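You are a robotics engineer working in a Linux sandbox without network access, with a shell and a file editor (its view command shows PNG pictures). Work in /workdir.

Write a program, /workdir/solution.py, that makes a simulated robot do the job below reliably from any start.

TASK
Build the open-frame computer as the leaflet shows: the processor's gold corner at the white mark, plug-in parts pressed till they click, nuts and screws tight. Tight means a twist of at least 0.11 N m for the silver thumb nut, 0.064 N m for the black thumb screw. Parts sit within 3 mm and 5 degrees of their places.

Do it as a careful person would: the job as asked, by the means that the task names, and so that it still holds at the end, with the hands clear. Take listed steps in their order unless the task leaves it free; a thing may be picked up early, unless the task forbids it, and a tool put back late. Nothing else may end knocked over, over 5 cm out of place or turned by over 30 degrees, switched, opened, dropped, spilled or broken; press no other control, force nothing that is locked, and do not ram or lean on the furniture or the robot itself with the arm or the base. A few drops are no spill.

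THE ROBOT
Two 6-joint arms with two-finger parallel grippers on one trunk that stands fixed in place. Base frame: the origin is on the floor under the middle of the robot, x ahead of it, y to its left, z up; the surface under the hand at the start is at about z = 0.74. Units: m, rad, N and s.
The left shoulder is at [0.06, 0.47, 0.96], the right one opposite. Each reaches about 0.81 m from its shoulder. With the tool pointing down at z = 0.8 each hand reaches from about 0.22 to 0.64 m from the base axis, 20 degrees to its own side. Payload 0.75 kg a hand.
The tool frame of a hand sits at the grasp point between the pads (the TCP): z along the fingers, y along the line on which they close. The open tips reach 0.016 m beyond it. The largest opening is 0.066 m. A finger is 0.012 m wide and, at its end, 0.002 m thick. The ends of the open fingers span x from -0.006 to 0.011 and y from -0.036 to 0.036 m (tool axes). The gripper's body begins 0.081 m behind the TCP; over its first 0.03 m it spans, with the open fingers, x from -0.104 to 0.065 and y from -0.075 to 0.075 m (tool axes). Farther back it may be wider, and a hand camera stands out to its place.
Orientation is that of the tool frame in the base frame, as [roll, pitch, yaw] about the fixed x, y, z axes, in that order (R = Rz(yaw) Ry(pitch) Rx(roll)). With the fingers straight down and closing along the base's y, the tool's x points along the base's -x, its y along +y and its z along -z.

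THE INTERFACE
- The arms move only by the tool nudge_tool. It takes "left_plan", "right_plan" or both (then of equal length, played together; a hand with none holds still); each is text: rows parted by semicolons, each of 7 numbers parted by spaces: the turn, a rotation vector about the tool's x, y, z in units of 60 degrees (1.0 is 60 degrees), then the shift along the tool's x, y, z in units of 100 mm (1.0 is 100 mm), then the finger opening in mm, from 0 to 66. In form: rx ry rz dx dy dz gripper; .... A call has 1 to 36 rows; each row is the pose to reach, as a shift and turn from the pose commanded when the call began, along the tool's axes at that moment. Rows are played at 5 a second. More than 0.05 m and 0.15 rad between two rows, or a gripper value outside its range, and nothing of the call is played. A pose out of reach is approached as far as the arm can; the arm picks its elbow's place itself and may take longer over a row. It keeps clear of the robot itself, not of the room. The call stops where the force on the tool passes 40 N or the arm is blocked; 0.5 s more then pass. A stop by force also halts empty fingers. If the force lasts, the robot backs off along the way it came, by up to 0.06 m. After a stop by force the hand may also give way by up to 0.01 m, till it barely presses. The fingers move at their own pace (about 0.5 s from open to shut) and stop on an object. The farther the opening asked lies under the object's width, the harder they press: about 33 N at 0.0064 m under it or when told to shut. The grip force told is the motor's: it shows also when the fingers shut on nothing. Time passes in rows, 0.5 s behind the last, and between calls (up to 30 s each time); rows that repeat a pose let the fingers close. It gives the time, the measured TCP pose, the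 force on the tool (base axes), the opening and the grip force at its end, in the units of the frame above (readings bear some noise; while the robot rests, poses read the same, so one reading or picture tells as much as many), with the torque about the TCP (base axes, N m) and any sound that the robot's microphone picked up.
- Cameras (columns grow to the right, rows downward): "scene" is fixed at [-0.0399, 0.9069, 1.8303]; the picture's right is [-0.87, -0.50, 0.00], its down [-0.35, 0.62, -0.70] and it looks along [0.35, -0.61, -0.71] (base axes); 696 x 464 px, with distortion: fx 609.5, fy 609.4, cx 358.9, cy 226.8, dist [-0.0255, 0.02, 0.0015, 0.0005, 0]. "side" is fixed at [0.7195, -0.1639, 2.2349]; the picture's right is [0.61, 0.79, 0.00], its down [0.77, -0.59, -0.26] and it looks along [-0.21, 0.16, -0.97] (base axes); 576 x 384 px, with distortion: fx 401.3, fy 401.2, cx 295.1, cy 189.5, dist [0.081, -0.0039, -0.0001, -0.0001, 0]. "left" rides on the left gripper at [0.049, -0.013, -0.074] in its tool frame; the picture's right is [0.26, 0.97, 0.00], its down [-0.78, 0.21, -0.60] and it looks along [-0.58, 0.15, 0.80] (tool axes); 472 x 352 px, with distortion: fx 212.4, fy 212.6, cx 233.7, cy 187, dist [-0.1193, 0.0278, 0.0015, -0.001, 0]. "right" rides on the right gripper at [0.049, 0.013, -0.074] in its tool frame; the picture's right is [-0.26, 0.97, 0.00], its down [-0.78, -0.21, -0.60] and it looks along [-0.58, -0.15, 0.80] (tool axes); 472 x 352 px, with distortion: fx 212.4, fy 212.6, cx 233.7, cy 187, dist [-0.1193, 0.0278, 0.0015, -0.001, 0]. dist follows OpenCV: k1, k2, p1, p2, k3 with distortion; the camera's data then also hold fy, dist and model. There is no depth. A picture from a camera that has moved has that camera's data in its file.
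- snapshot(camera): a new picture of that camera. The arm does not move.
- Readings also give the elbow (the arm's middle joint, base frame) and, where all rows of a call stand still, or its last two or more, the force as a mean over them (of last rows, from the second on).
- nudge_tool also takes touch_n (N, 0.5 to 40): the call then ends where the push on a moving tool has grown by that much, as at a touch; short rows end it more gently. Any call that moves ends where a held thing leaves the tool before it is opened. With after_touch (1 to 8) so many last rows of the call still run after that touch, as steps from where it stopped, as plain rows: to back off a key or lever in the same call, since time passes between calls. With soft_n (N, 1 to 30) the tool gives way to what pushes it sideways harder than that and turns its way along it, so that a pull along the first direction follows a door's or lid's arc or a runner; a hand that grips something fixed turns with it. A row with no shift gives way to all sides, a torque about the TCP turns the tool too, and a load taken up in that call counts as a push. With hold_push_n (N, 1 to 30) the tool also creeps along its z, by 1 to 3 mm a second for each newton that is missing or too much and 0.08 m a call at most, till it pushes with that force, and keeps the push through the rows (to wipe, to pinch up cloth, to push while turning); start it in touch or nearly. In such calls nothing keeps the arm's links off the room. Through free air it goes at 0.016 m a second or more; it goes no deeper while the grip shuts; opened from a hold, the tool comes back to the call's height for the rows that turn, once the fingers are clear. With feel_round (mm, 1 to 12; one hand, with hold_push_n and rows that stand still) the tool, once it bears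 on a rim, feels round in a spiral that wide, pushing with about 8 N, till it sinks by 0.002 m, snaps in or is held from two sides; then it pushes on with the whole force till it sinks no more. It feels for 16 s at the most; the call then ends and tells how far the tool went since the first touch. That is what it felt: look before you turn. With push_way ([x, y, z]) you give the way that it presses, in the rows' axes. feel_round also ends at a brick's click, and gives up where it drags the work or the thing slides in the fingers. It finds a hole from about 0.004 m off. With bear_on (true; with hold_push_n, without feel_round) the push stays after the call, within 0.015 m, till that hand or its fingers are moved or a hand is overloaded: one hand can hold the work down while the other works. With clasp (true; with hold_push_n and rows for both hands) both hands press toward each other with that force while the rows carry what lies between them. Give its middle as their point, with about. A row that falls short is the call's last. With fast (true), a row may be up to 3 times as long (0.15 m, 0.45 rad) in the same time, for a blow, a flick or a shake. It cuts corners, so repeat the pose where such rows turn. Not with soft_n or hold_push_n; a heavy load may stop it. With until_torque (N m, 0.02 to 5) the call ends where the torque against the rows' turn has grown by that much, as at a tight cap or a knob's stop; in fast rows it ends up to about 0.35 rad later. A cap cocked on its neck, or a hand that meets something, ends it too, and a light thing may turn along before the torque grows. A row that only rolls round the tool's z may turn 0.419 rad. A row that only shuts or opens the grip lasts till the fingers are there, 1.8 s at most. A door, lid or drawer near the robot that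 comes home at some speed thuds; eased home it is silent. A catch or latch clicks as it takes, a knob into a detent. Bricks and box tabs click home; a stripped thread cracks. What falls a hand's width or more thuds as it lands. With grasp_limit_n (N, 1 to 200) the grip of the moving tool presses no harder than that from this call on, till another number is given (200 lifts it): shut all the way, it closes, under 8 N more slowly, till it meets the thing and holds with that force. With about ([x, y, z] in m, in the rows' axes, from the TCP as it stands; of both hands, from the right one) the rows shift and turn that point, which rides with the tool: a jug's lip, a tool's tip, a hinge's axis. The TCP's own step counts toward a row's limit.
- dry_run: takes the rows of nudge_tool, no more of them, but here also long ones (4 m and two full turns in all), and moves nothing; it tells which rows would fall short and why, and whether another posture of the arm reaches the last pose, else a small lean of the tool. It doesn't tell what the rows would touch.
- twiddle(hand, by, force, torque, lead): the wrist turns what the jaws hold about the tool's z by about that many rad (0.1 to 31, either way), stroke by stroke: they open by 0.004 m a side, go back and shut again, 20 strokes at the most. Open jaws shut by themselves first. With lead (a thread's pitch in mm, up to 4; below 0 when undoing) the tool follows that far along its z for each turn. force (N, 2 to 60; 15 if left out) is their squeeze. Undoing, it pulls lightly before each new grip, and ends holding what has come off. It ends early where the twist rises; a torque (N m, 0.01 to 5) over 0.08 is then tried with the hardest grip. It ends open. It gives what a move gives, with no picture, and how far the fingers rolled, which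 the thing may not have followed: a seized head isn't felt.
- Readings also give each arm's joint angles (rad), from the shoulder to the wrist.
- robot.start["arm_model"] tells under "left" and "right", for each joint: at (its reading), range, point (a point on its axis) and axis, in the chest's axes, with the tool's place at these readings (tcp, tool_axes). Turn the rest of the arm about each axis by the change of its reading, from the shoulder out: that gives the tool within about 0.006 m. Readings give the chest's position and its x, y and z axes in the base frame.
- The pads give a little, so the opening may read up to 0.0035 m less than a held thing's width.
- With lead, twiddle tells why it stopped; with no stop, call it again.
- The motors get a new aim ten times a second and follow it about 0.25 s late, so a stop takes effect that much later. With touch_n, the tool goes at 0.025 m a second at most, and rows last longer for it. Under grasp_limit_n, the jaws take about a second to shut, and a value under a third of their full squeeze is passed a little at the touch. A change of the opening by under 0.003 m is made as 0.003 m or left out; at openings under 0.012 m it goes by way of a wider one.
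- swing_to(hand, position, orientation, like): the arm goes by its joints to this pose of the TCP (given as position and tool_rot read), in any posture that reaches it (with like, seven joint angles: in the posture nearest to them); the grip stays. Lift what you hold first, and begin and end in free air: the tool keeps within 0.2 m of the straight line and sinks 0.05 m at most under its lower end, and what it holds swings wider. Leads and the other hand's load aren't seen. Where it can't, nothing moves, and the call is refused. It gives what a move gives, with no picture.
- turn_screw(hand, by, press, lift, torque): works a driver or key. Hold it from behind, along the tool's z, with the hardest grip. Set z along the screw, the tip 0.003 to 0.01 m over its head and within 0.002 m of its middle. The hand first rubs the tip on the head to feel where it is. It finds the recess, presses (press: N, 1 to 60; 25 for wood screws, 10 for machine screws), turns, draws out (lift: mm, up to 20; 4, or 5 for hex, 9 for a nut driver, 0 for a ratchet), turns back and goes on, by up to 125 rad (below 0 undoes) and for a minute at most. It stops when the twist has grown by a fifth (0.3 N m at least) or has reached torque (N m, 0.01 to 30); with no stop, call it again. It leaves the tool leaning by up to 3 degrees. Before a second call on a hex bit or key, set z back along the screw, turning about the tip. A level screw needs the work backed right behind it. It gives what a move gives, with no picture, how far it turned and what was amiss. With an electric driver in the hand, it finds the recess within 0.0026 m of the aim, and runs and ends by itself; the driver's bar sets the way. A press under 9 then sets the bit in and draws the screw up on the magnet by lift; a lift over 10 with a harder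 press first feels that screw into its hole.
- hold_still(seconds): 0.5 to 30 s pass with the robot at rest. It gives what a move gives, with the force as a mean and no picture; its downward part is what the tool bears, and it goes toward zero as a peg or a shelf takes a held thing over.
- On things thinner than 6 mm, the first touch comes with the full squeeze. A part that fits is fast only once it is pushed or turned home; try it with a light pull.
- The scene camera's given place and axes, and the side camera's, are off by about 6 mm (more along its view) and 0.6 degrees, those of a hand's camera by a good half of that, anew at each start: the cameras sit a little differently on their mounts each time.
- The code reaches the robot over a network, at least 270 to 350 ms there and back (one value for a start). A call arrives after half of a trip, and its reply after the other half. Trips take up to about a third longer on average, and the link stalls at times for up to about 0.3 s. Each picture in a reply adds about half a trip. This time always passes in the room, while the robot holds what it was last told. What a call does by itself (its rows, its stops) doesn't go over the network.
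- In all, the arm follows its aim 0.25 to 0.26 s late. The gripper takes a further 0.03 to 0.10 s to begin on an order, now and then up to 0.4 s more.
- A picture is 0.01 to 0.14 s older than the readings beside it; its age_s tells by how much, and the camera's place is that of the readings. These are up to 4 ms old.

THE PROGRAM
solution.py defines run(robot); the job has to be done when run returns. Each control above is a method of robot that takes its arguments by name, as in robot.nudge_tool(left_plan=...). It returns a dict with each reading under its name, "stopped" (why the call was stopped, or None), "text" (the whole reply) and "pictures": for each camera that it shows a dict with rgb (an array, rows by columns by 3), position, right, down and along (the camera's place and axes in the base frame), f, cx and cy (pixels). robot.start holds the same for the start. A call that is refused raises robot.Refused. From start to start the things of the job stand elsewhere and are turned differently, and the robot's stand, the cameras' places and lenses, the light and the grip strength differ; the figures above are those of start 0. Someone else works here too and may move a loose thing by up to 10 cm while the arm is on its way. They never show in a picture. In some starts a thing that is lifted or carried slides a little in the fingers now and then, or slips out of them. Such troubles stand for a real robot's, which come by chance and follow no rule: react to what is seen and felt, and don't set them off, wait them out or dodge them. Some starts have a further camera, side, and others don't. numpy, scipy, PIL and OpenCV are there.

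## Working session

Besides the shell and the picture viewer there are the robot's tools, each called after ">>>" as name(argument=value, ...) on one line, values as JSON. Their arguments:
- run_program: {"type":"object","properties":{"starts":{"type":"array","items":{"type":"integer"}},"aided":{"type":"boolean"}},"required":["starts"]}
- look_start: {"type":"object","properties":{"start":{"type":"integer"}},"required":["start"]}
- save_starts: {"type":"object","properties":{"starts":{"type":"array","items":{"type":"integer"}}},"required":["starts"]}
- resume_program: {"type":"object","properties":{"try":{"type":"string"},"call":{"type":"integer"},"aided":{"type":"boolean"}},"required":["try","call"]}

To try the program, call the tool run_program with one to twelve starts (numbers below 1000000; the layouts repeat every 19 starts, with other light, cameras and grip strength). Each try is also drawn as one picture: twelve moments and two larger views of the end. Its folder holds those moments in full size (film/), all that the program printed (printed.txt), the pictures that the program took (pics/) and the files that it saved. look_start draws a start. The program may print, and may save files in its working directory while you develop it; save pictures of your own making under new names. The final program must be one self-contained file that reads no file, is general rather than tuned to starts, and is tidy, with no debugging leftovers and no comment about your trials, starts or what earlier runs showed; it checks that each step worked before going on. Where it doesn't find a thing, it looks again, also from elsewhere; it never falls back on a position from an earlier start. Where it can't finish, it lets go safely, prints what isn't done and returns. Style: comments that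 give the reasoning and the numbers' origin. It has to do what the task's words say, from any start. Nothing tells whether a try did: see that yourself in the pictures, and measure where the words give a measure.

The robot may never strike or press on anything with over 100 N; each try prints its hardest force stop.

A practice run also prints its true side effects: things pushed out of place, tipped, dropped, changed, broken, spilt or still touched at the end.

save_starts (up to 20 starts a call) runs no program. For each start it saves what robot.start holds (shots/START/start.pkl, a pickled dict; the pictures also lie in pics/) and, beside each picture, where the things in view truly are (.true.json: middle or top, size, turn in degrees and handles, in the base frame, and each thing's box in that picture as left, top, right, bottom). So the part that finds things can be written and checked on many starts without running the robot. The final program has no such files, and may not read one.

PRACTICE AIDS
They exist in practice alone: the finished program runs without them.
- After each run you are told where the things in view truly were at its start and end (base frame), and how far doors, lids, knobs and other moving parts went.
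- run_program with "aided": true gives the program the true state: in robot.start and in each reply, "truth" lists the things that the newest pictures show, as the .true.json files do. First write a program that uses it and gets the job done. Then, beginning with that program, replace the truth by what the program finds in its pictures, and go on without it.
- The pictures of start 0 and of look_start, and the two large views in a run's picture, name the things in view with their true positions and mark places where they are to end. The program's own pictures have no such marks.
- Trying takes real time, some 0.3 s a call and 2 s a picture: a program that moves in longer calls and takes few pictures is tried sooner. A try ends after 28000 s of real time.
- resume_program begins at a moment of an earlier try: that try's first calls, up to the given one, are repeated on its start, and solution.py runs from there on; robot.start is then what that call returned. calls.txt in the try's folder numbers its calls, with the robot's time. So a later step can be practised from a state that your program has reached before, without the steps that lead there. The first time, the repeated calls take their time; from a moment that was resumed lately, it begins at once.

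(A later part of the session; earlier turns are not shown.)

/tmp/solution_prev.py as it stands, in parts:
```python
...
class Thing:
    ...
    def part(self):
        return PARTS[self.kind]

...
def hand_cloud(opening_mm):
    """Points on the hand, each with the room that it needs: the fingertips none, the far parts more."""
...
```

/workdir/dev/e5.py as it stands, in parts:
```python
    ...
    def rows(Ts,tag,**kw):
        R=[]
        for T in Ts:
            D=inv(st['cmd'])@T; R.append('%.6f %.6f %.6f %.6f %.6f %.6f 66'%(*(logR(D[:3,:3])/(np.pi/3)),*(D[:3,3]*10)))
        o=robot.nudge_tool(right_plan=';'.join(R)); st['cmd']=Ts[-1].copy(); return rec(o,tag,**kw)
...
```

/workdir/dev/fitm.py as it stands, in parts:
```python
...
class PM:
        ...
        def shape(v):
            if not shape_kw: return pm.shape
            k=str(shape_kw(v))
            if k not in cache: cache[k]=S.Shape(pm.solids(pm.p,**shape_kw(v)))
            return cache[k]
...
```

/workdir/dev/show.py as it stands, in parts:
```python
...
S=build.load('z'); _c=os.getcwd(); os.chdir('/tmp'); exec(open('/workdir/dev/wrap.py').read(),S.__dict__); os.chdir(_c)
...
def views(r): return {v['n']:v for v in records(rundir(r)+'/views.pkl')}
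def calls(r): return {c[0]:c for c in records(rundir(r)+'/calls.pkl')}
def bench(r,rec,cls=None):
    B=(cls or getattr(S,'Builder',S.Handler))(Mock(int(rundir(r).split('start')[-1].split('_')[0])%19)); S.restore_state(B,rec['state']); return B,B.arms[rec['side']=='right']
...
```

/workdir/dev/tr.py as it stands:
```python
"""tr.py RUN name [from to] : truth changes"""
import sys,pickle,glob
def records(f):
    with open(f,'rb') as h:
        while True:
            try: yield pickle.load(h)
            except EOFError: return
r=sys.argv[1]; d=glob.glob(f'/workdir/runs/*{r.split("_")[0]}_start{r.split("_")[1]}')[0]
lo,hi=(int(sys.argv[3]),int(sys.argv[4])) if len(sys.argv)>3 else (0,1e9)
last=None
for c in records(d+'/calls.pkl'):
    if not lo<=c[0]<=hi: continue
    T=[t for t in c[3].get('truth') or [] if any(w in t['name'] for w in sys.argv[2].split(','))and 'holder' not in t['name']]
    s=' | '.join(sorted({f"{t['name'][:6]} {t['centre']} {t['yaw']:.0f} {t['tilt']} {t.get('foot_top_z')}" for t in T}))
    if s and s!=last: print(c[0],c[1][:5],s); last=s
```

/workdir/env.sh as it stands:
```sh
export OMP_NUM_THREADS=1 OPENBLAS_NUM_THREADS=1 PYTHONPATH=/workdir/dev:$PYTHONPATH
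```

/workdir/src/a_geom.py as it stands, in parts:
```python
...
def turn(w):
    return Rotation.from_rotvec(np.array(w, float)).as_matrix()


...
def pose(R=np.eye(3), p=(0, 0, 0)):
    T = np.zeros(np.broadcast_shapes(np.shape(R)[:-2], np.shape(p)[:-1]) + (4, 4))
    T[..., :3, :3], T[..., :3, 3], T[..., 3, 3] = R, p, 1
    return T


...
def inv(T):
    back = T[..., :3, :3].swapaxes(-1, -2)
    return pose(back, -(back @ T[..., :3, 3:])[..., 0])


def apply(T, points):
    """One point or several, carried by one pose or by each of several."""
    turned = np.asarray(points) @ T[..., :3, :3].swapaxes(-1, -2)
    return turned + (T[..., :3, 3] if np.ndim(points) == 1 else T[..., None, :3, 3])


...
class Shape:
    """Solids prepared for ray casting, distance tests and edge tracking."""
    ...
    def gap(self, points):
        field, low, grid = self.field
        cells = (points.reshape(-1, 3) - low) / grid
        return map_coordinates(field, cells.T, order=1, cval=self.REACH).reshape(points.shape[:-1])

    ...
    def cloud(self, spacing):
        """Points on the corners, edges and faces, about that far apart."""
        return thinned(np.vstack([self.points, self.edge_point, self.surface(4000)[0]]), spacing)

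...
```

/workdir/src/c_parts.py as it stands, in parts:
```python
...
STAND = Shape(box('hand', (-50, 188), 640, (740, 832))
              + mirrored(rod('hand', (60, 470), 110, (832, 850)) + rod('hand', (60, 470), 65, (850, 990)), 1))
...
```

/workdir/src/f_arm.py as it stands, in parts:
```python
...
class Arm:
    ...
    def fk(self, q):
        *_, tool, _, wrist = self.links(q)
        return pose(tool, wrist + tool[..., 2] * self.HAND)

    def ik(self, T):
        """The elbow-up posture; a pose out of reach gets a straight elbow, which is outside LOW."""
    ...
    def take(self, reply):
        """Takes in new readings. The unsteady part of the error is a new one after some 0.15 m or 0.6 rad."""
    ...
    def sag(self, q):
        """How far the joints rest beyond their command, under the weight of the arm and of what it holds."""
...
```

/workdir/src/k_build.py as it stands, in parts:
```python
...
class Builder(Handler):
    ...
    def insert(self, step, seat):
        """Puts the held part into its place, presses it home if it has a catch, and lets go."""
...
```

View /tmp/a.png

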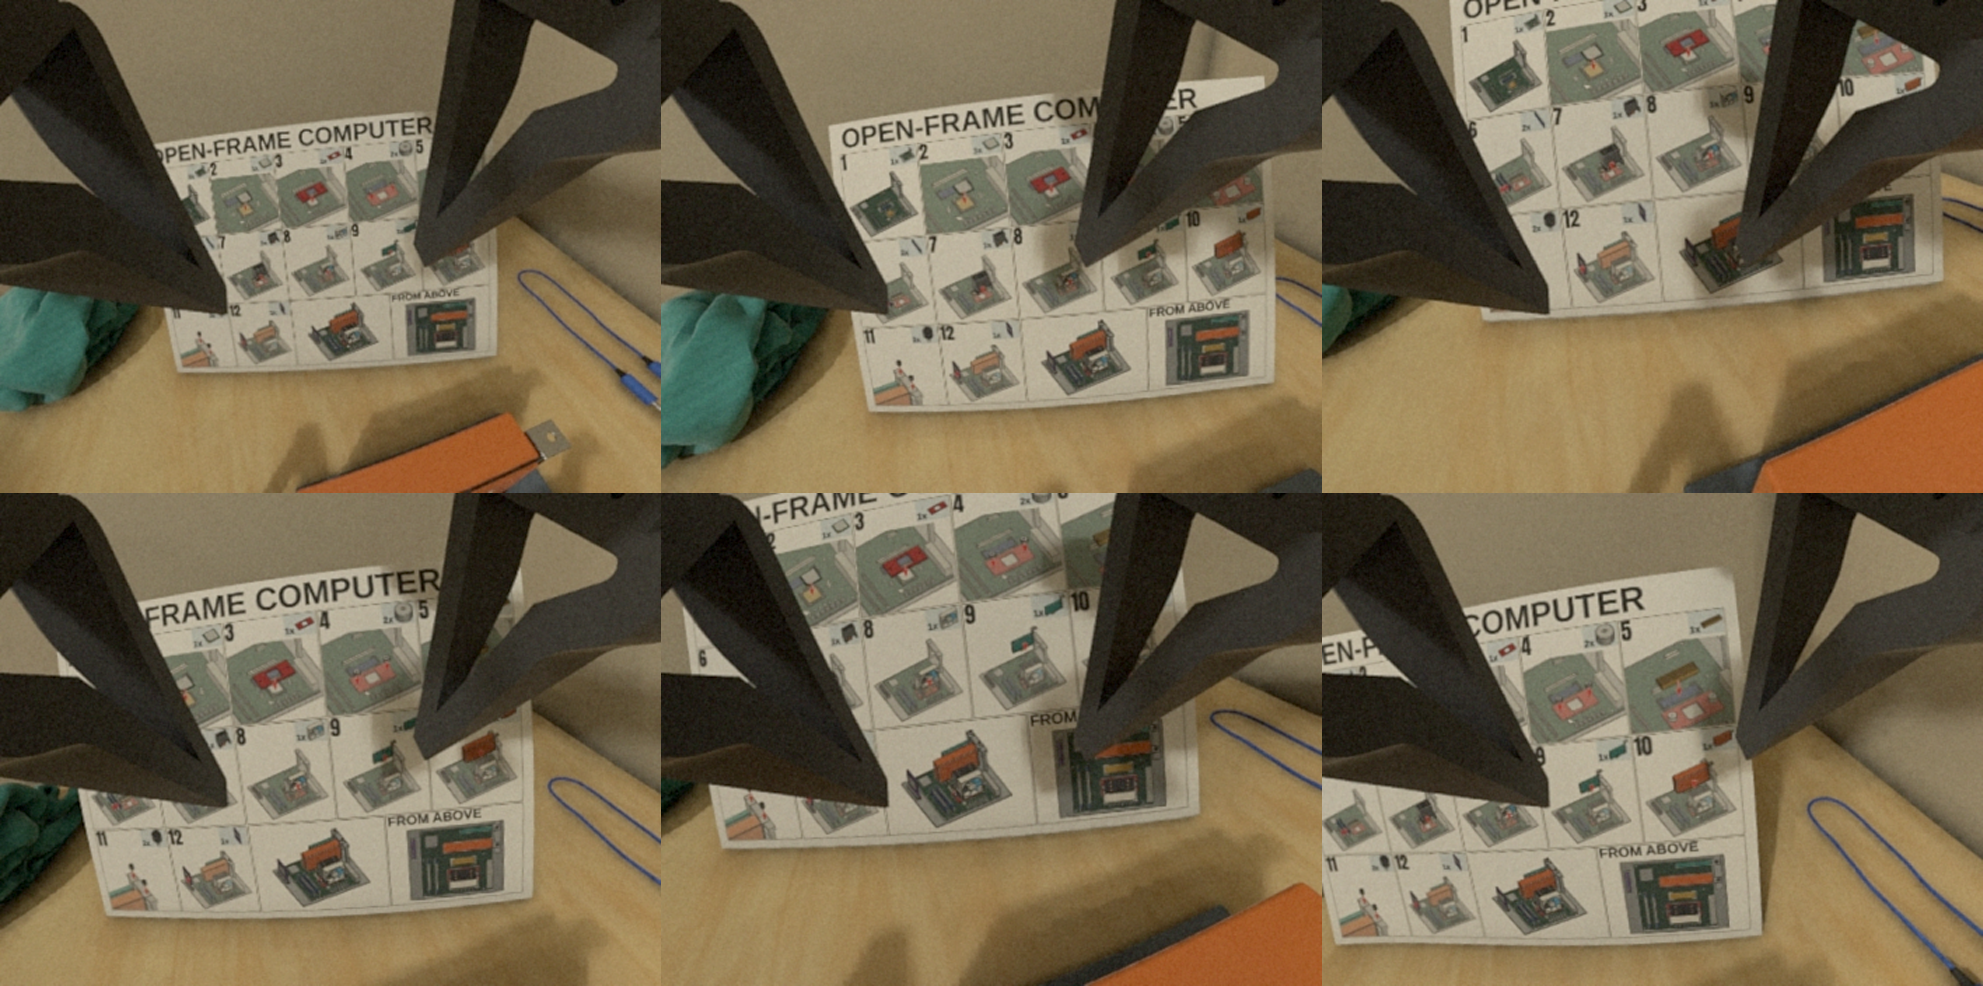

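```bash
cd /workdir; . ./env.sh; cut -c1-165 runs/022_start110/log.txt | grep -v "fits\|looked\|refit\|seek\| ring \|truth\|marks" | awk '/STEP screw 1/{p=1} p' | awk '/ let go /{p=1} p' | head -75
```

```text
190 441 let go [0 -0.9 5.3] 0.901
195 454 settle [1.9 -1.3 -5.4] [-0.174 0.399 0.096]
197 458 settle [1.2 -1.3 -0.5] [-0.01 -0.306 -0.26]
199 461 settle [-0 0.3 5] [0.207 -0.185 -0.109]
200 464 settle [-0.3 0.2 3] [-0.138 -0.149 -0.108]
201 466 settle [-0.8 -0 1.2] [-0.027 0.085 0.136]
201 466 twist right [0.092 0.053 -0.994] [0.9 0 -1.2] [0.7 0.9 0.8 -0 1.4 -0.9]
203 469 off [-0.9 0.3 1.6]
206 482 rolled 5.8 12.8 22.2 [0.17 -0.08 0.1] [-3.7 -4.9 -0.2]
208 488 off [-1.2 -0.5 1.9]
211 502 rolled 5.79 12.8 23.2 [0.06 -0.12 0.13] [-2.2 -2.5 1.2]
213 508 off [-1.5 -0.4 0.5]
215 520 rolled 5.79 12.6 23.1 [-0.05 0.23 0.1] [2.8 1.9 1.8]
217 525 off [-0.933 -0.928 -0.465]
219 539 rolled 5.79 12.8 25.1 [-0.11 0.02 0.09] [0.3 -0.7 0.1]
221 544 off [0.1 0.4 -3.1]
223 547 settle [0.8 0 -2.1] [0 0 0]
225 550 settle [-0.6 -0.2 2.1] [0 0 0]
226 553 settle [0.5 1.7 0.9] [0 0 0]
228 555 settle [-2.6 -1.4 -5.6] [0 0 0]
230 558 settle [0.7 1.3 4.5] [0 0 0]
230 558 TROUBLE screw 1 something is in the way of the hand
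242 589 settle [1.1 -1.8 -2.3] [-0.12 -0.129 -0.106]
244 592 settle [-0.377 0.17 0.751] [0.091 -0.113 -0.01]
244 592 twist right [0.089 0.051 -0.995] [0.345 -0.195 -0.755] [0.7 0.9 0.8 -0 1.4 -0.1]
246 596 off [-1.7 -0.1 0.5]
249 611 rolled 5.8 12.8 24.8 [0.13 0.07 0.14] [3.8 2.8 3.7]
251 616 off [-0.6 -0.1 4.8]
253 618 settle [0.3 0.8 4] [0 0 0]
255 622 settle [-0.116 0.245 -0.472] [0 0 0]
258 637 rolled 5.8 12.6 23.3 [0.1 -0.2 0.12] [-10.7 -9.4 0.2]
260 642 off [-2.2 -0.3 -0.3]
262 649   * nudge_tool stopped in row 13 (right hand): the torque grew by the amount asked; the commanded pose is now the measured one stopped in row 13 (right hand)
262 649 rolled 2.2 12.8 24.6 [0.28 0.14 -0.2] [-12.8 -10.8 -0.2]
264 651 off [-2.1 0.6 -7.3]
265 654 TROUBLE screw 1 something is in the way of the hand
276 680 TROUBLE screw 1 something is in the way of the hand
285 703 TROUBLE screw 1 something is in the way of the hand
294 726 TROUBLE screw 1 something is in the way of the hand
303 748 TROUBLE screw 1 something is in the way of the hand
308 758 FAILED screw 1 Trouble('the screw could not be fitted')
311 765 MARK screw 1
311 765 TOOK screw 1 475 real 1.24e+03
311 765 STEP screw 2
319 786 inspect screw 2 0.546 0.409 [372.7 -357.5 752.8] [0.978 0.208 0]
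321 791 inspect screw 2 0.603 0.348 [372 -358.9 752.8] [1 0 0]
321 791 as other 0.163
321 791 LEG screw 2 right 2.76 True [-0.393 0.298 -0.87] [0.168 0.909 -0.382] [0.564 -0.081 0.864] [0.002 -0.001 1] True
323 798 confirm screw 2 0.557
325 802 settle [-9 -3.1 -8.8] [-1.3 1.6 -0.4]
327 805 settle [-0.9 -1.7 -0.9] [-0.361 0.37 -0.141]
329 808 settle [-1.1 -0.2 -0.9] [0.112 0.056 -0.004]
330 810 shut 12.4 14
332 812 lifted 12.4 [0.6 0.2 1.3 -0.1 -0.2 0.1]
336 824 over [-2 2.5 40.4] 0.178 [-5.8 -2.2 -0.7] 12.4
338 828 settle [0.7 -0.7 -4.4] [-0.288 0.514 -0.103]
340 831 settle [0.6 -1.1 2.4] [0.138 -0.484 -0.088]
341 834 settle [1.7 0.1 5.5] [0.184 -0.436 -0.089]
342 836 settle [-0.4 0.8 3.7] [0.315 -0.172 0.314]
343 836 hover [0.2 -2.5 13.8] 0.743 [1.6 0.4 -1.3] 12.4
345 839 settle [-1 0.2 2.6] [-0.966 -0.08 0.012]
346 842 settle [1.2 0.4 3.4] [0.293 -0.458 0.125]
347 845 settle [0.464 0.092 -0.616] [0.146 0.044 -0.033]
348 848 down [-0.6 -1.4 5.5] 0.545 [5.2 2.7 0.4] 12.4
350 848 seen [-0.3 -1.5 5.4] 0.322 [5.2 2.7 0.4] 12.4
351 851 slid [-0.1 -1.4 5.3] 0.446 [-2.3 -0.4 1.9] 12.4
353 851 home? [-0 -1.3 5.4] 0.109 [-2.3 -0.4 1.9] 12.4
358 858 let go [0.1 -1.2 5.4] 1.58
363 872 settle [-1.4 -1.3 -9.6] [-0.748 0.899 0.045]
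365 875 settle [1.9 1 5.8] [0.495 -0.758 0.09]
367 878 settle [2.2 0.6 1.5] [0.188 -0.252 -0.053]
369 881 settle [-1.2 -1.2 -1.7] [-0.069 0.25 -0.239]
370 884 settle [-0.311 -0.627 0.994] [-0.004 -0.048 -0.074]
370 884 twist right [0.267 0.155 -0.951] [0.295 0.634 -0.997] [0.7 0.9 0.8 -0 1.2 -0.7]
372 887 off [-1 -1.3 0.8]
```

```bash
cd /workdir; . ./env.sh; cut -c1-185 runs/022_start112/log.txt | grep -v "fits\|looked\|refit\|seek\| ring \|marks" | awk '/STEP screw 1/{p=1} p' | head -40;  python3 dev/tr.py 22_112 screw 0 900| cut -c1-170 | head; cat runs/022_start112/calls.txt | grep -i -c stop
```

```text
52 136 STEP screw 1
61 165 inspect screw 1 0.823 0.517 [230.9 -356.5 752.4] [-0.809 0.588 0]
63 172 inspect screw 1 0.781 0.508 [230.9 -356.5 752.4] [-0.809 0.588 0]
63 172 as other 0.374
63 172 LEG screw 1 right 4.56 True [-0.095 0.085 -0.992] [-0.254 0.958 0.13] [0.406 -0.08 0.864] [-0 0 1] True
65 184 confirm screw 1 1
67 188 settle [-0.8 2.7 2.1] [0.617 -0.258 -0.495]
69 191 settle [2.4 -0.3 0.5] [-0.14 -0.074 0.117]
70 193   * nudge_tool stopped in row 4 (right hand): the force on the tool passed its limit at 64 N (the readings are from after the stop); the commanded pose is now the measured one st
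70 193 TROUBLE screw 1 stopped in row 4 (right hand): the force on the tool passed its limit at 64 N (the readings are from after the stop); the commanded pose is now the measured one
82 218 inspect screw 1 0.815 0.515 [231.8 -356.9 752.4] [-0.809 0.588 0]
84 224 inspect screw 1 0.726 0.517 [231.8 -356.9 752.4] [-0.809 0.588 0]
84 224 as other 0.394
84 224 LEG screw 1 right 4.48 True [-0.227 -0.256 -0.94] [0.941 0.339 0] [0.406 -0.08 0.864] [0 -0 1] True
86 230 confirm screw 1 0.736
88 233 settle [-2.4 -2.6 -0.2] [-0.09 0.742 0.097]
89 236 settle [-0.9 0.2 -2.4] [0.019 -0.017 0.199]
91 239 settle [-4.8 -3.9 -8] [-0.6 1.3 0]
92 241   * nudge_tool stopped in row 2 (right hand): the force on the tool passed its limit at 49 N (the readings are from after the stop); the commanded pose is now the measured one st
92 241 TROUBLE screw 1 stopped in row 2 (right hand): the force on the tool passed its limit at 49 N (the readings are from after the stop); the commanded pose is now the measured one
104 267 inspect screw 1 0.85 0.554 [231.9 -356.7 752.4] [-0.809 0.588 0]
106 273 inspect screw 1 0.755 0.494 [231.2 -356 752.4] [-0.809 0.588 0]
106 273 as other 0.375
106 273 LEG screw 1 right 4.49 True [-0.232 -0.252 -0.94] [0.941 0.338 0] [0.406 -0.08 0.864] [0 -0 1] True
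108 279 confirm screw 1 0.675
110 282 settle [-1.5 -3.5 -0.9] [-0.323 0.825 0.011]
111 285 settle [-0.955 0.052 -0.783] [-0.035 0.001 0.104]
113 288 settle [-6.2 -2.9 -7.2] [-0.5 1.3 -0]
114 290   * nudge_tool stopped in row 2 (right hand): the force on the tool passed its limit at 52 N (the readings are from after the stop); the commanded pose is now the measured one s
114 290 TROUBLE screw 1 stopped in row 2 (right hand): the force on the tool passed its limit at 52 N (the readings are from after the stop); the commanded pose is now the measured one
126 316 inspect screw 1 0.88 0.525 [231.2 -355.8 752.3] [-0.809 0.588 0]
128 323 inspect screw 1 0.792 0.501 [231.2 -356.5 752.3] [-0.809 0.588 0]
128 323 as other 0.385
128 323 LEG screw 1 right 4.31 True [-0.224 -0.259 -0.94] [0.941 0.338 0] [0.406 -0.08 0.864] [0 0 1] True
130 329 confirm screw 1 0.694
132 332 settle [-2.6 -3.6 -2.3] [-0.398 0.729 -0.083]
134 335 settle [-1.7 -0.1 0.2] [0.102 0.369 -0.137]
136 338 settle [-5.2 -3.1 -7.3] [-0.7 1.3 -0.1]
137 340   * nudge_tool stopped in row 2 (right hand): the force on the tool passed its limit at 52 N (the readings are from after the stop); the commanded pose is now the measured one s
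137 340 TROUBLE screw 1 stopped in row 2 (right hand): the force on the tool passed its limit at 52 N (the readings are from after the stop); the commanded pose is now the measured one
1 nudge black  [0.227, -0.295, 0.753] 30 90 [0.745, 0.761] | black  [0.232, -0.36, 0.753] -132 90 [0.743, 0.763]
90 nudge black  [0.227, -0.295, 0.752] 30 90 [0.744, 0.76] | black  [0.232, -0.36, 0.752] -132 90 [0.742, 0.761]
92 nudge black  [0.227, -0.295, 0.752] 30 90 [0.744, 0.76] | black  [0.232, -0.36, 0.752] -132 90 [0.742, 0.762]
94 nudge black  [0.227, -0.295, 0.752] 30 90 [0.744, 0.76] | black  [0.232, -0.36, 0.752] -132 90 [0.743, 0.762]
95 nudge black  [0.227, -0.295, 0.753] 30 90 [0.745, 0.761] | black  [0.232, -0.36, 0.753] -132 90 [0.743, 0.763]
112 nudge black  [0.227, -0.295, 0.752] 30 90 [0.744, 0.76] | black  [0.232, -0.36, 0.752] -132 90 [0.742, 0.761]
114 nudge black  [0.227, -0.295, 0.752] 30 90 [0.744, 0.76] | black  [0.232, -0.36, 0.752] -132 90 [0.742, 0.762]
116 nudge black  [0.227, -0.295, 0.752] 30 90 [0.744, 0.761] | black  [0.232, -0.36, 0.752] -132 90 [0.743, 0.762]
117 nudge black  [0.227, -0.295, 0.753] 30 90 [0.745, 0.761] | black  [0.232, -0.36, 0.753] -132 90 [0.743, 0.763]
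135 nudge black  [0.227, -0.295, 0.752] 30 90 [0.744, 0.76] | black  [0.232, -0.36, 0.752] -132 90 [0.742, 0.761]
0
```

```bash
cd /workdir; . ./env.sh; ls runs/022_start112/film runs/022_start112/pics | head -30; python3 - <<'E'
import sys; sys.path.insert(0,'dev')
from show import *
np.set_printoptions(precision=3,suppress=True)
C=calls('22_112'); V=views('22_112')
for n in (68,69,70,89,90,91,92):
    r=C[n][3]
    if 't' in r: print(n,r['right_position'],r['right_tool_rot'],r['right_contact_force'],r['right_wrist_torque'],r['right_joint angles'],r['right_elbow'])
for n in (69,91):
    B,arm=bench('22_112',V[n]); print(arm.hand)
    pts,needs=S.hand_cloud(round(arm.width*1e3)); P=S.apply(arm.hand,pts)
    g=S.STAND.gap(P); k=np.argsort(g)[:4]; print(n,g[k],pts[k],P[k])
    print('lowest', P[P[:,0]<.22][:,2].min() if (P[:,0]<.22).any() else None)
E
```

```text
runs/022_start112/film:
00_0s.png
01_33s.png
02_80s.png
03_103s.png
04_131s.png
05_184s.png
06_243s.png
07_303s.png
08_379s.png
09_479s.png
10_629s.png
11_774s.png

runs/022_start112/pics:
000_left.json
000_left.png
000_right.json
000_right.png
000_scene.json
000_scene.png
000_side.json
000_side.png
004_left.json
004_left.png
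007_left.json
007_left.png
009_left.json
009_left.png
012_right.json
68 [0.2279, -0.3588, 0.7793] [3.133, 0.143, -0.717] [-3.3, 0.2, 2.3] [-0.04, 0.07, -0.06] [0.457, 0.108, 0.0, 2.62, 0.274, 0.492, -2.215] [0.1421, -0.4289, 1.2522]
70 [0.2287, -0.3584, 0.7733] [3.136, 0.145, -0.71] [-3.6, -1.2, 3.1] [0.12, -0.16, 0.07] [0.456, 0.138, 0.0, 2.62, 0.295, 0.464, -2.244] [0.15, -0.4259, 1.249]
89 [0.2348, -0.3516, 0.7813] [-2.784, -0.021, 2.431] [-0.7, 0.3, -3.0] [0.09, -0.14, -0.02] [0.648, 0.274, 0.0, 2.377, -0.073, 0.846, 1.41] [0.1699, -0.3872, 1.233]
90 [0.2357, -0.3508, 0.7729] [-2.807, -0.015, 2.435] [-1.4, 2.3, 27.5] [0.05, 0.11, -0.14] [0.648, 0.291, 0.0, 2.389, -0.079, 0.792, 1.415] [0.174, -0.384, 1.23]
92 [0.2356, -0.351, 0.7739] [-2.798, -0.019, 2.438] [0.4, 0.2, 9.1] [0.13, -0.13, 0.05] [0.648, 0.293, 0.0, 2.382, -0.077, 0.808, 1.41] [0.1751, -0.383, 1.2299]
[[ 0.727 -0.68  -0.099  0.231]
 [-0.674 -0.734  0.089 -0.358]
 [-0.133  0.002 -0.991  0.779]
 [ 0.     0.     0.     1.   ]]
69 [0.006 0.006 0.007 0.008] [[-0.023  0.037 -0.045]
 [-0.019  0.041 -0.045]
 [-0.023  0.037 -0.055]
 [-0.018  0.039 -0.04 ]] [[ 0.194 -0.374  0.827]
 [ 0.194 -0.379  0.827]
 [ 0.195 -0.374  0.837]
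 [ 0.196 -0.378  0.822]]
lowest 0.7637643621838047
[[-0.741  0.637 -0.21   0.239]
 [ 0.671  0.703 -0.235 -0.349]
 [-0.002 -0.316 -0.949  0.773]
 [ 0.     0.     0.     1.   ]]
91 [0.011 0.016 0.016 0.019] [[ 0.068 -0.007 -0.07 ]
 [ 0.068 -0.03  -0.07 ]
 [ 0.057 -0.03  -0.07 ]
 [ 0.028 -0.034 -0.049]] [[ 0.199 -0.292  0.841]
 [ 0.184 -0.308  0.848]
 [ 0.193 -0.315  0.848]
 [ 0.207 -0.343  0.83 ]]
lowest 0.7758019834373404
```

```bash
cd /workdir; . ./env.sh; python3 - <<'E'
import cv2,numpy as np
ims=[cv2.imread(f'/workdir/runs/022_start112/film/{n}') for n in ('05_184s.png','06_243s.png','07_303s.png','08_379s.png')]
print(ims[0].shape)
im=np.vstack([np.hstack(ims[:2]),np.hstack(ims[2:])]); cv2.imwrite('/tmp/a.png',(255*(im/255.)**(1/1.5)).astype(np.uint8))
E
```

```text
(400, 640, 3)
```

View /tmp/a.png

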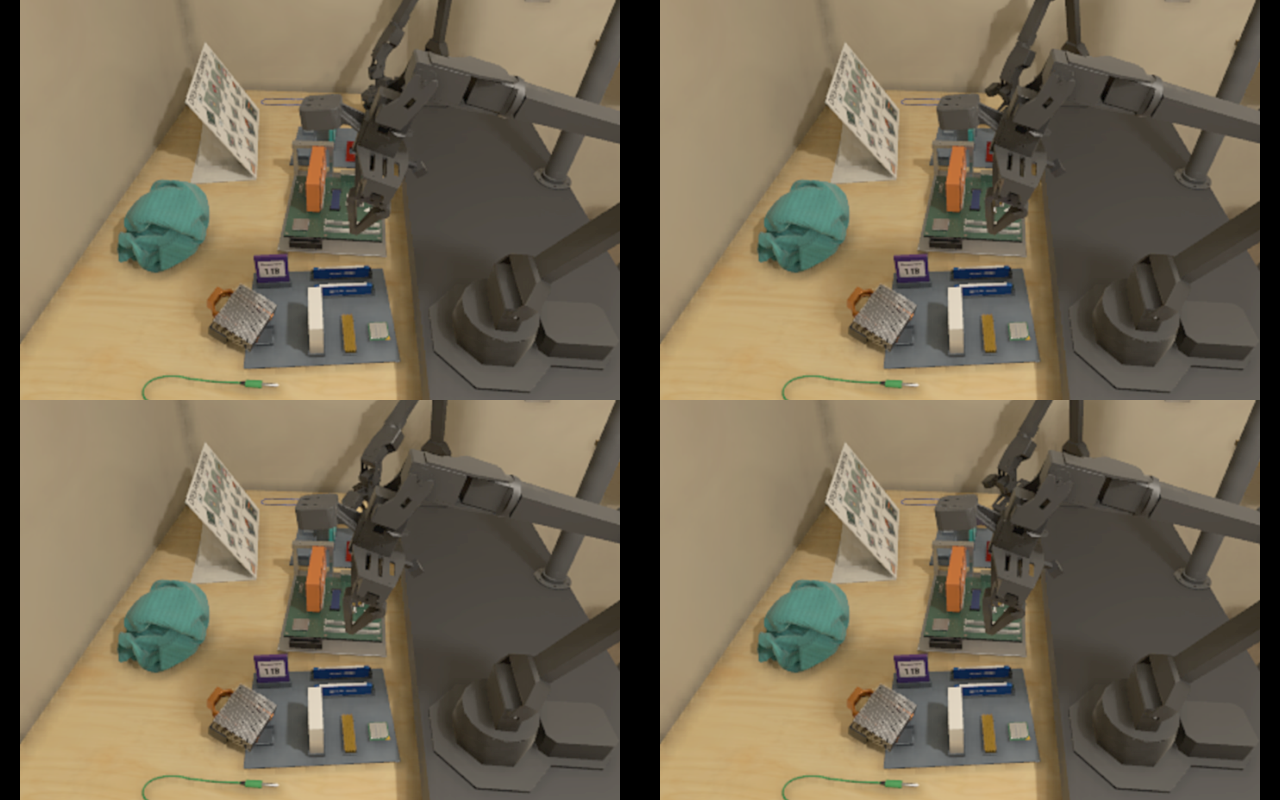

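```bash
cd /workdir; . ./env.sh; python3 dev/show.py 22_112:63,65,67,69,86,88,91,113 "screw 1,right tray" 45; cat src/i_small.py | sed -n 1,249p | grep -n "def \|region\|0.18" 
```

```text
8:def blurred(image, sigma):
12:def square(half):
16:def lies(kind, step):
27:    def __init__(self, kind, evidence, place, turns):
54:    def signs(self, kind, evidence, pixels):
66:    def at(self, turn_index, places):
77:    def ground(self):
81:    def marks(self, kind, evidence, region, count):
84:        xy = np.stack(np.meshgrid(*(np.arange(a, b, step) for a, b in zip(*region))), -1)
108:    def ranking(self, kind, matches, place, turns):
121:    def best_lie(self, kind, evidence, place, step):
125:    def loose_small(self):
128:    def inspect(self, thing, place):
152:    def sweep(self, region):
153:        """Views from 0.19 m that cover a region between them."""
154:        counts = np.ceil((region[1] - region[0]) / (0.18, 0.13)).astype(int)
158:                place = np.r_[region[0] + (region[1] - region[0]) * (cell + np.array(0.5)) / counts, TABLE + 6 * MM]
162:    def spot_small(self, region):
163:        """The likely places of the loose nuts and screws in a region. They are put there roughly, to keep the fingers off them."""
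164:        views, loose, spots = self.sweep(region), self.loose_small(), []
166:            thing.found &= not within(region, thing.centre)
169:            for place in self.marks(kind, evidence, region, 8 if kind == 'nut' else 5):
181:    def seek_small(self, thing, region):
182:        for spot in [spot for spot in self.spot_small(region) if spot.kind == thing.kind and spot.score > 0.08][:4]:
188:    def home_region(self, thing):
191:        return region_round((self.things[holder].T @ local)[:3, 3], (0.2, 0.2) if thing.name in HOLDERS else (0.085, 0.19))
193:    def find(self, thing):
195:        last, home = thing.centre, self.home_region(thing)
196:        regions = [home, region_round(np.mean(home, 0), (0.22, 0.3))]
198:            regions.insert(int(thing.part.round and within(home, last)), region_round(last, (0.13, 0.13)))
199:            regions.append(region_round(last, (0.25, 0.3)))
200:        for region in regions:
202:                return self.seek_small(thing, region) if thing.part.round else self.seek(thing, region)
205:    def confirm(self, thing, view):
221:    def survey(self):
240:        for name, region, arm, least in (('leaflet', ((0.6, -0.5), (0.9, 0.1)), right, 0.8), ('cloth', ((0.6, -0.1), (0.95, 0.5)), left, 0.2)):
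242:                self.find_fixed(name, region, views[arm][:], least)
246:                    self.seek(thing, self.home_region(thing), views[self.arms[HOLDERS[thing.name][0] == 'right tray']])
249:        self.spot_small(self.home_region(self.things['nut 1']))
```

View /tmp/a.png

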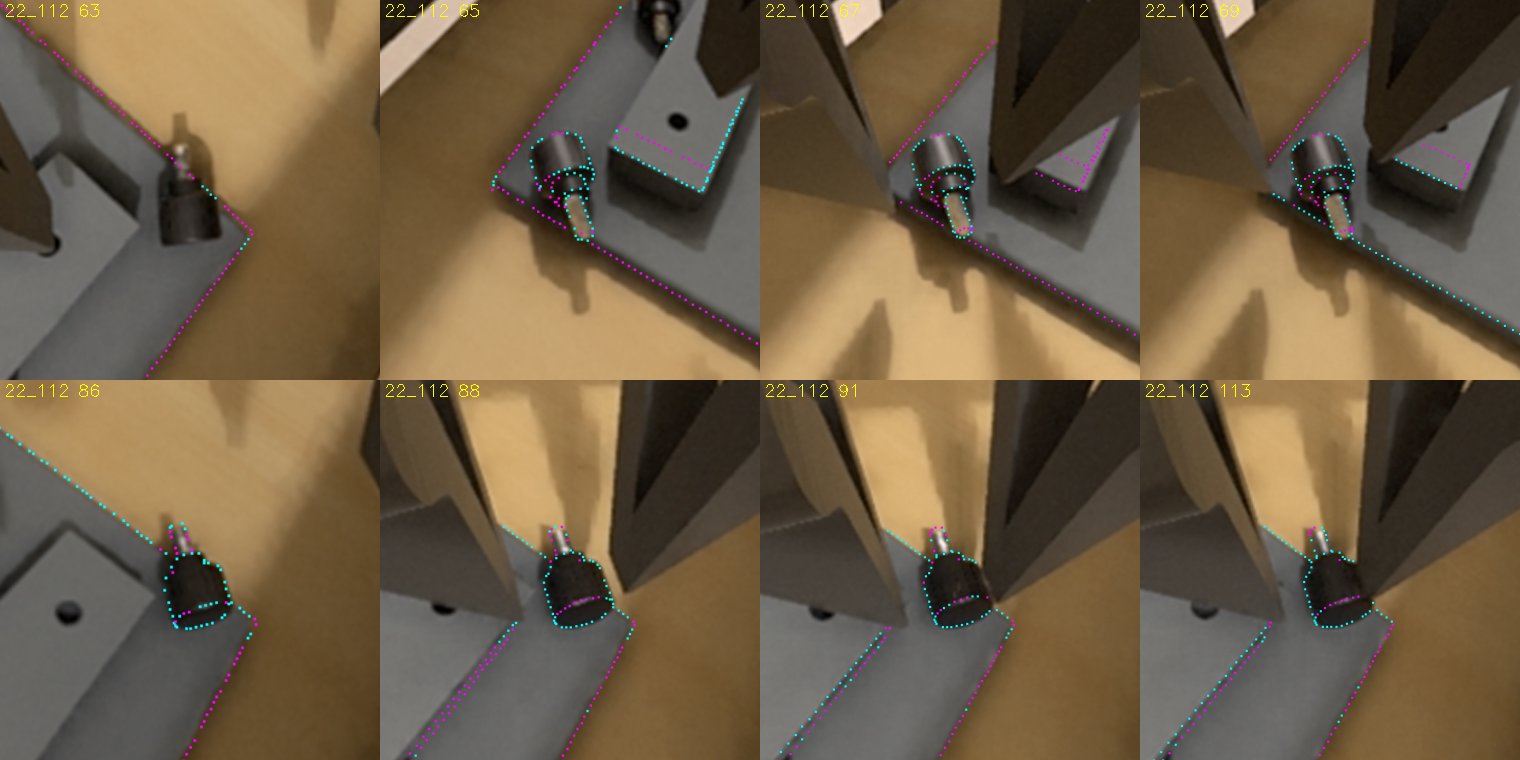

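```bash
cd /workdir; . ./env.sh; python3 - <<'E'
import sys; sys.path.insert(0,'dev')
from show import *
np.set_printoptions(precision=1,suppress=True)
C=calls('22_112'); V=views('22_112')
for n,m in ((69,70),(91,91),(113,113),(136,136)):
    n=min(V,key=lambda k:abs(k-n))
    B,arm=bench('22_112',V[n]); tray=B.things['right tray']
    if m!=n: arm.take(C[m][3])
    print(n,'opening',arm.width*1e3, 'tip', arm.tip*1e3)
    pts,needs=S.hand_cloud(round(arm.width*1e3)); 
    f=S.Shape(S.FINGER+S.PAD).cloud(.001); f=f+S.Y*arm.width/2; f=np.vstack([f,f*[1,-1,1]])
    for name,p in (('coarse',pts),('fine',f)):
        P=S.apply(S.inv(tray.T)@arm.hand,p); g=tray.part.shape.gap(P); k=np.argsort(g)[:3]; print('  ',name,g[k]*1e3,(p[k]*1e3).tolist().__repr__()[:0],p[k[0]]*1e3,P[k[0]]*1e3)
    print('   screw in tray',S.apply(S.inv(tray.T),B.things['screw 1'].centre)*1e3)
E
sed -n '/^class Shape/,/^def /p' src/a_geom.py | head -90
```

```text
69 opening 23.7 tip [ 230.6 -356.1  757.6]
   coarse [2.3 2.4 3.4]  [ -5.3 -15.   16. ] [-128.1  -90.8   18.8]
   fine [2.3 2.4 2.5]  [ -5.3 -14.8  16. ] [-128.2  -90.9   18.8]
   screw in tray [-133.6 -105.6   12.7]
91 opening 18.9 tip [ 235.8 -352.8  757.5]
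   coarse [1.3 1.3 1.3]  [10.  12.5 16. ] [-128.9  -86.8   14.2]
   fine [-0.2 -0.1 -0.1]  [ 6.4 12.4 16. ] [-126.2  -89.2   14.2]
   screw in tray [-133.4 -106.8   13.2]
113 opening 18.5 tip [ 237.2 -353.2  757.3]
   coarse [0.5 1.1 2. ]  [10. 12. 16.] [-128.1  -87.7   14.3]
   fine [-0.5 -0.3 -0.2]  [ 8.1 12.2 15.2] [-126.3  -88.6   15. ]
   screw in tray [-133.4 -106.3   13.7]
136 opening 19.2 tip [ 236.5 -353.4  757.2]
   coarse [0.8 1.  2.2]  [10.  12.5 16. ] [-128.4  -87.7   14.1]
   fine [-0.3 -0.2 -0.1]  [ 8.1 12.6 15.2] [-126.7  -88.7   14.9]
   screw in tray [-133.4 -106.9   13.5]
class Shape:
    """Solids prepared for ray casting, distance tests and edge tracking."""
    REACH, GRID = 30 * MM, 2.5 * MM  # of the table of distances

    def __init__(self, solids):
        self.solids, self.corners = solids, [points * MM for points, _ in solids]
        self.material = np.array([MATERIAL[m] for _, m in solids])
        self.points = np.vstack(self.corners)
        self.low = np.array([c.min(0) for c in self.corners])
        self.high = np.array([c.max(0) for c in self.corners])
        self.centre = (self.low.min(0) + self.high.max(0)) / 2
        self.radius = norm(self.high.max(0) - self.centre)
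        planes, edges, skin, first = [], [], [], 0
        for k, corners in enumerate(self.corners):
            hull = ConvexHull(corners)
            eq = hull.equations
            planes.append(eq[np.unique(eq.round(5), axis=0, return_index=True)[1]])
            for i, j in zip(*np.nonzero(hull.neighbors > np.arange(len(eq))[:, None])):
                other = hull.neighbors[i, j]
                if eq[i, :3] @ eq[other, :3] < 0.9999:
                    edges.append((*(np.delete(hull.simplices[i], j) + first), k, *eq[i, :3], *eq[other, :3]))
            skin += [(*corners[s].ravel(), *e[:3], k) for s, e in zip(hull.simplices, eq)]
            first += len(corners)
        most = max(len(p) for p in planes)
        self.planes = np.array([p[np.arange(most) % len(p)] for p in planes], np.float32)
        self.skin = np.array(skin)
        self.sample_edges(np.array(edges))

    def sample_edges(self, edges, step=1.5 * MM):
        """Points along the edges; the golden-ratio rank thins them evenly at any viewing distance."""
        ends = edges[:, :2].astype(int)
        along = self.points[ends[:, 1]] - self.points[ends[:, 0]]
        length = np.linalg.norm(along, axis=1)
        count = np.clip(np.round(length / step), 1, 200).astype(int)
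        e = np.repeat(np.arange(len(edges)), count)
        share = np.concatenate([(np.arange(n) + 0.5) / n for n in count])
        point = self.points[ends[e, 0]] + along[e] * share[:, None]
        bare = self.distance(point, MM) > -0.05 * MM
        e = e[bare]
        self.edge_ends, self.edge_share, self.edge_point = ends[e], share[bare], point[bare]
        self.edge_step = (along / count[:, None])[e]
        self.edge_faces = edges[e, 3:].reshape(-1, 2, 3)
        self.edge_solid = edges[e, 2].astype(int)
        self.edge_rank = np.arange(len(e)) * 0.618034 % 1

    def surface(self, count):
        """Random points of the outer surface: places, normals, materials and the area each stands for."""
        corners = self.skin[:, :9].reshape(-1, 3, 3)
        area = np.linalg.norm(np.cross(corners[:, 1] - corners[:, 0], corners[:, 2] - corners[:, 0]), axis=1) / 2
        k = np.searchsorted(np.cumsum(area), (np.arange(count) + 0.5) / count * area.sum())
        point = np.einsum('nk,nkd->nd', np.random.default_rng(1).dirichlet(np.ones(3), count), corners[k])
        normal = self.skin[k, 9:12]
        bare = self.distance(point + normal * 0.1 * MM, MM) > 0
        return point[bare], normal[bare], self.material[self.skin[k[bare], 12].astype(int)], area.sum() / count

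    def distance(self, points, reach):
        """How far each point is outside the shape (negative inside), up to reach."""
        result = np.full(len(points), reach)
        close = np.nonzero(((points > self.low.min(0) - reach) & (points < self.high.max(0) + reach)).all(1))[0]
        if len(close):
            p = points[close].astype(np.float32)
            near = np.ones((len(p), len(self.low)), bool)
            for a in range(3):
                near &= (p[:, a, None] > self.low[:, a] - reach) & (p[:, a, None] < self.high[:, a] + reach)
            i, k = np.nonzero(near)
            planes = self.planes[k]
            np.minimum.at(result, close[i], (np.einsum('nfd,nd->nf', planes[..., :3], p[i]) + planes[..., 3]).max(1))
        return result

    def field(self):
        """The same distances on a grid, for testing many poses at once."""
        low, high = self.low.min(0) - self.REACH, self.high.max(0) + self.REACH
        grid = max(self.GRID, self.radius / 100)
        axes = [np.arange(a, b + grid, grid, dtype=np.float32) for a, b in zip(low, high)]
        field = np.full([len(a) for a in axes], self.REACH, np.float32)
        for planes, a, b in zip(self.planes, self.low - self.REACH, self.high + self.REACH):
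            window = tuple(slice(*np.searchsorted(axes[k], [a[k], b[k]])) for k in range(3))
            x, y, z = np.ix_(*(axis[w] for axis, w in zip(axes, window)))
            outside = functools.reduce(np.maximum, (p[0] * x + p[1] * y + p[3] + p[2] * z
                                                    for p in np.unique(planes, axis=0)))
            np.minimum(field[window], outside, out=field[window])
        return field, low, grid

    def gap(self, points):
        field, low, grid = self.field
        cells = (points.reshape(-1, 3) - low) / grid
        return map_coordinates(field, cells.T, order=1, cval=self.REACH).reshape(points.shape[:-1])
```

```bash
cd /workdir; . ./env.sh; cat > dev/stops.py <<'E'
"""How the command after a stop relates to the reading: integrates the rows sent afterwards and compares at later wobbled rests."""
import sys; sys.path.insert(0,'dev')
from show import *
np.set_printoptions(precision=1,suppress=True,linewidth=150)
from scipy.spatial.transform import Rotation as Ro
for r in sys.argv[1:]:
    C=calls(r); V=views(r); B,_=bench(r,V[min(V)])
    for arm in B.arms:
        cmd=None; sd=arm.side
        for n in sorted(C):
            c=C[n]
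            if sd+'_plan' not in c[2]: continue
            rep=c[3]; rows=np.array([[float(x) for x in w.split()] for w in c[2][sd+'_plan'].split(';')])
            T=S.pose(Ro.from_euler('xyz',rep[sd+'_tool_rot']).as_matrix(),rep[sd+'_position']); q=arm.ik(T)
            if rep['stopped']:
                cmd=T; k=0; print(r,n,sd,rep['stopped'][:60][25:],'F',rep[sd+'_contact_force'],'sag',(T-arm.fk(q-arm.sag(q)))[:3,3]*1e3, 'moved z', (T[2,3]-prev[2,3])*1e3)
            elif cmd is not None and k<5:
                cmd=cmd@S.pose(S.turn(rows[-1,:3]*np.pi/3),rows[-1,3:6]*.1); k+=1
                print('      ',n,len(rows),rows[-1,6],(arm.fk(q-arm.sag(q))-cmd)[:3,3]*1e3,rep[sd+'_contact_force'])
            prev=T
E
python3 dev/stops.py 22_110 22_97 2>&1 | head -50; python3 dev/stops.py 22_100 | head -24
```

```text
22_110 262 right hand): the torque grew by the amoun F [-12.8, -10.8, -0.2] sag [ -3.2  -2.9 -19.8] moved z 0.29999999999996696
       263 1 6.0 [-0.1 -0.1  0.2] [-8.5, -7.6, -10.4]
       264 2 26.0 [2.  0.7 6.5] [0.8, 1.1, -3.8]
       265 7 26.0 [ 2.   2.9 13.6] [6.2, 5.8, -0.8]
       267 1 26.0 [0.9 0.7 5.7] [3.5, 3.4, -4.5]
       268 6 26.0 [ 2.5  1.1 16.8] [11.2, 11.4, 3.3]
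22_110 375 right and): the torque grew by the amount F [11.0, 10.7, 4.8] sag [ -3.6  -2.8 -22.5] moved z -1.0000000000000009
       376 1 6.0 [-0.3 -0.2  0.2] [10.0, 8.3, -6.7]
       377 2 26.0 [1.7 1.5 9.6] [10.9, 9.2, -1.4]
       378 7 26.0 [ 2.5  2.7 14.1] [14.6, 10.9, 0.3]
       380 1 26.0 [0.7 1.4 8.9] [6.6, 5.2, -1.9]
       381 6 26.0 [ 1.1  0.7 16.3] [5.6, 4.4, -0.3]
22_97 287 left nd): the force on the tool passed i F [-0.9, 0.4, 0.8] sag [ -3.9   5.1 -14.9] moved z 0.0
       288 5 3.0 [ 3.  -4.2 11.4] [6.2, -9.0, -0.9]
       289 3 35.0 [ 3.6 -2.9 15.7] [-2.8, 4.3, 0.6]
       291 10 3.0 [ 3.5 -3.8 16.4] [-1.3, 1.3, 0.4]
       292 1 3.0 [ 1.3 -0.9  2.9] [0.0, -0.7, -6.4]
       294 18 3.0 [-3.7  0.7  3.8] [-3.5, -2.3, -2.5]
22_97 427 right and): the force on the tool passed  F [-0.3, 0.2, 2.1] sag [ -2.1  -3.2 -13.6] moved z -0.10000000000010001
       428 5 3.0 [ 1.5  1.4 14.8] [-1.9, -1.2, -0.4]
       429 3 35.0 [0.9 0.2 9.9] [-1.4, -3.5, -3.5]
       431 9 3.0 [ 1.3  2.3 14.5] [-1.8, -1.4, -0.7]
       433 1 3.0 [ 0.8 -0.1  3. ] [0.6, 1.2, -5.2]
       434 9 66.0 [ 0.3  0.3 11.9] [0.3, 0.0, -2.7]
22_100 197 right hand): the torque grew by the amoun F [0.7, 1.3, 1.1] sag [ -4.6  -4.8 -10.7] moved z -0.29999999999996696
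       198 1 0.0 [-0.1 -0.   0.1] [2.9, 3.5, -9.3]
       199 2 29.4 [1.  1.2 3.8] [2.9, 2.8, -5.2]
       200 7 29.4 [3.4 4.1 8. ] [1.6, 2.9, -1.6]
       202 7 29.4 [2.5 3.6 7.5] [0.1, -0.1, -3.4]
       204 1 0.0 [2.9 3.1 7.5] [1.5, 1.2, 0.3]
22_100 205 right hand): the torque grew by the amoun F [1.2, 1.5, 0.5] sag [ -4.6  -4.8 -10.6] moved z 0.0
       206 7 0.0 [ 4.4  4.8 10.6] [0.3, -0.4, 0.3]
       207 1 0.0 [ 0. -0.  0.] [2.8, 3.6, -10.4]
       208 2 25.4 [1.2 1.2 4.1] [-0.1, 1.7, -4.2]
       209 6 25.4 [ 4.7  4.4 10.7] [4.1, 3.8, -0.7]
       211 11 66.0 [ 5.2 -0.7  1.5] [-6.1, -1.9, 1.6]
22_100 362 right hand): the torque grew by the amoun F [-0.2, -0.7, 0.6] sag [ -4.2  -5.7 -14.2] moved z -0.19999999999997797
       363 1 0.0 [-0.2 -0.   0.1] [-2.5, -3.2, -12.3]
       364 2 29.4 [1.5 1.5 4.4] [0.1, 1.3, -4.6]
       365 7 29.4 [4.1 5.8 9.1] [4.2, 5.6, -3.3]
       367 7 29.4 [2.6 4.  9.1] [1.1, 1.4, -2.9]
       369 7 29.4 [2.6 4.2 9.2] [0.6, 2.8, -3.2]
22_100 371 right hand): the torque grew by the amoun F [0.1, 0.2, -0.6] sag [ -4.3  -5.7 -14.2] moved z 0.09999999999998899
       372 7 0.0 [ 4.3  5.8 14.1] [4.3, 4.3, 1.4]
       373 1 0.0 [-0.2  0.1  0.1] [0.8, 0.0, -10.8]
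       374 2 25.4 [1.3 2.2 5.5] [-0.1, -0.3, -4.7]
       375 6 25.4 [ 3.6  4.5 14.2] [1.9, 0.8, 0.1]
       377 17 25.4 [-1.3 -2.   1.2] [-4.0, 0.0, -4.3]
```

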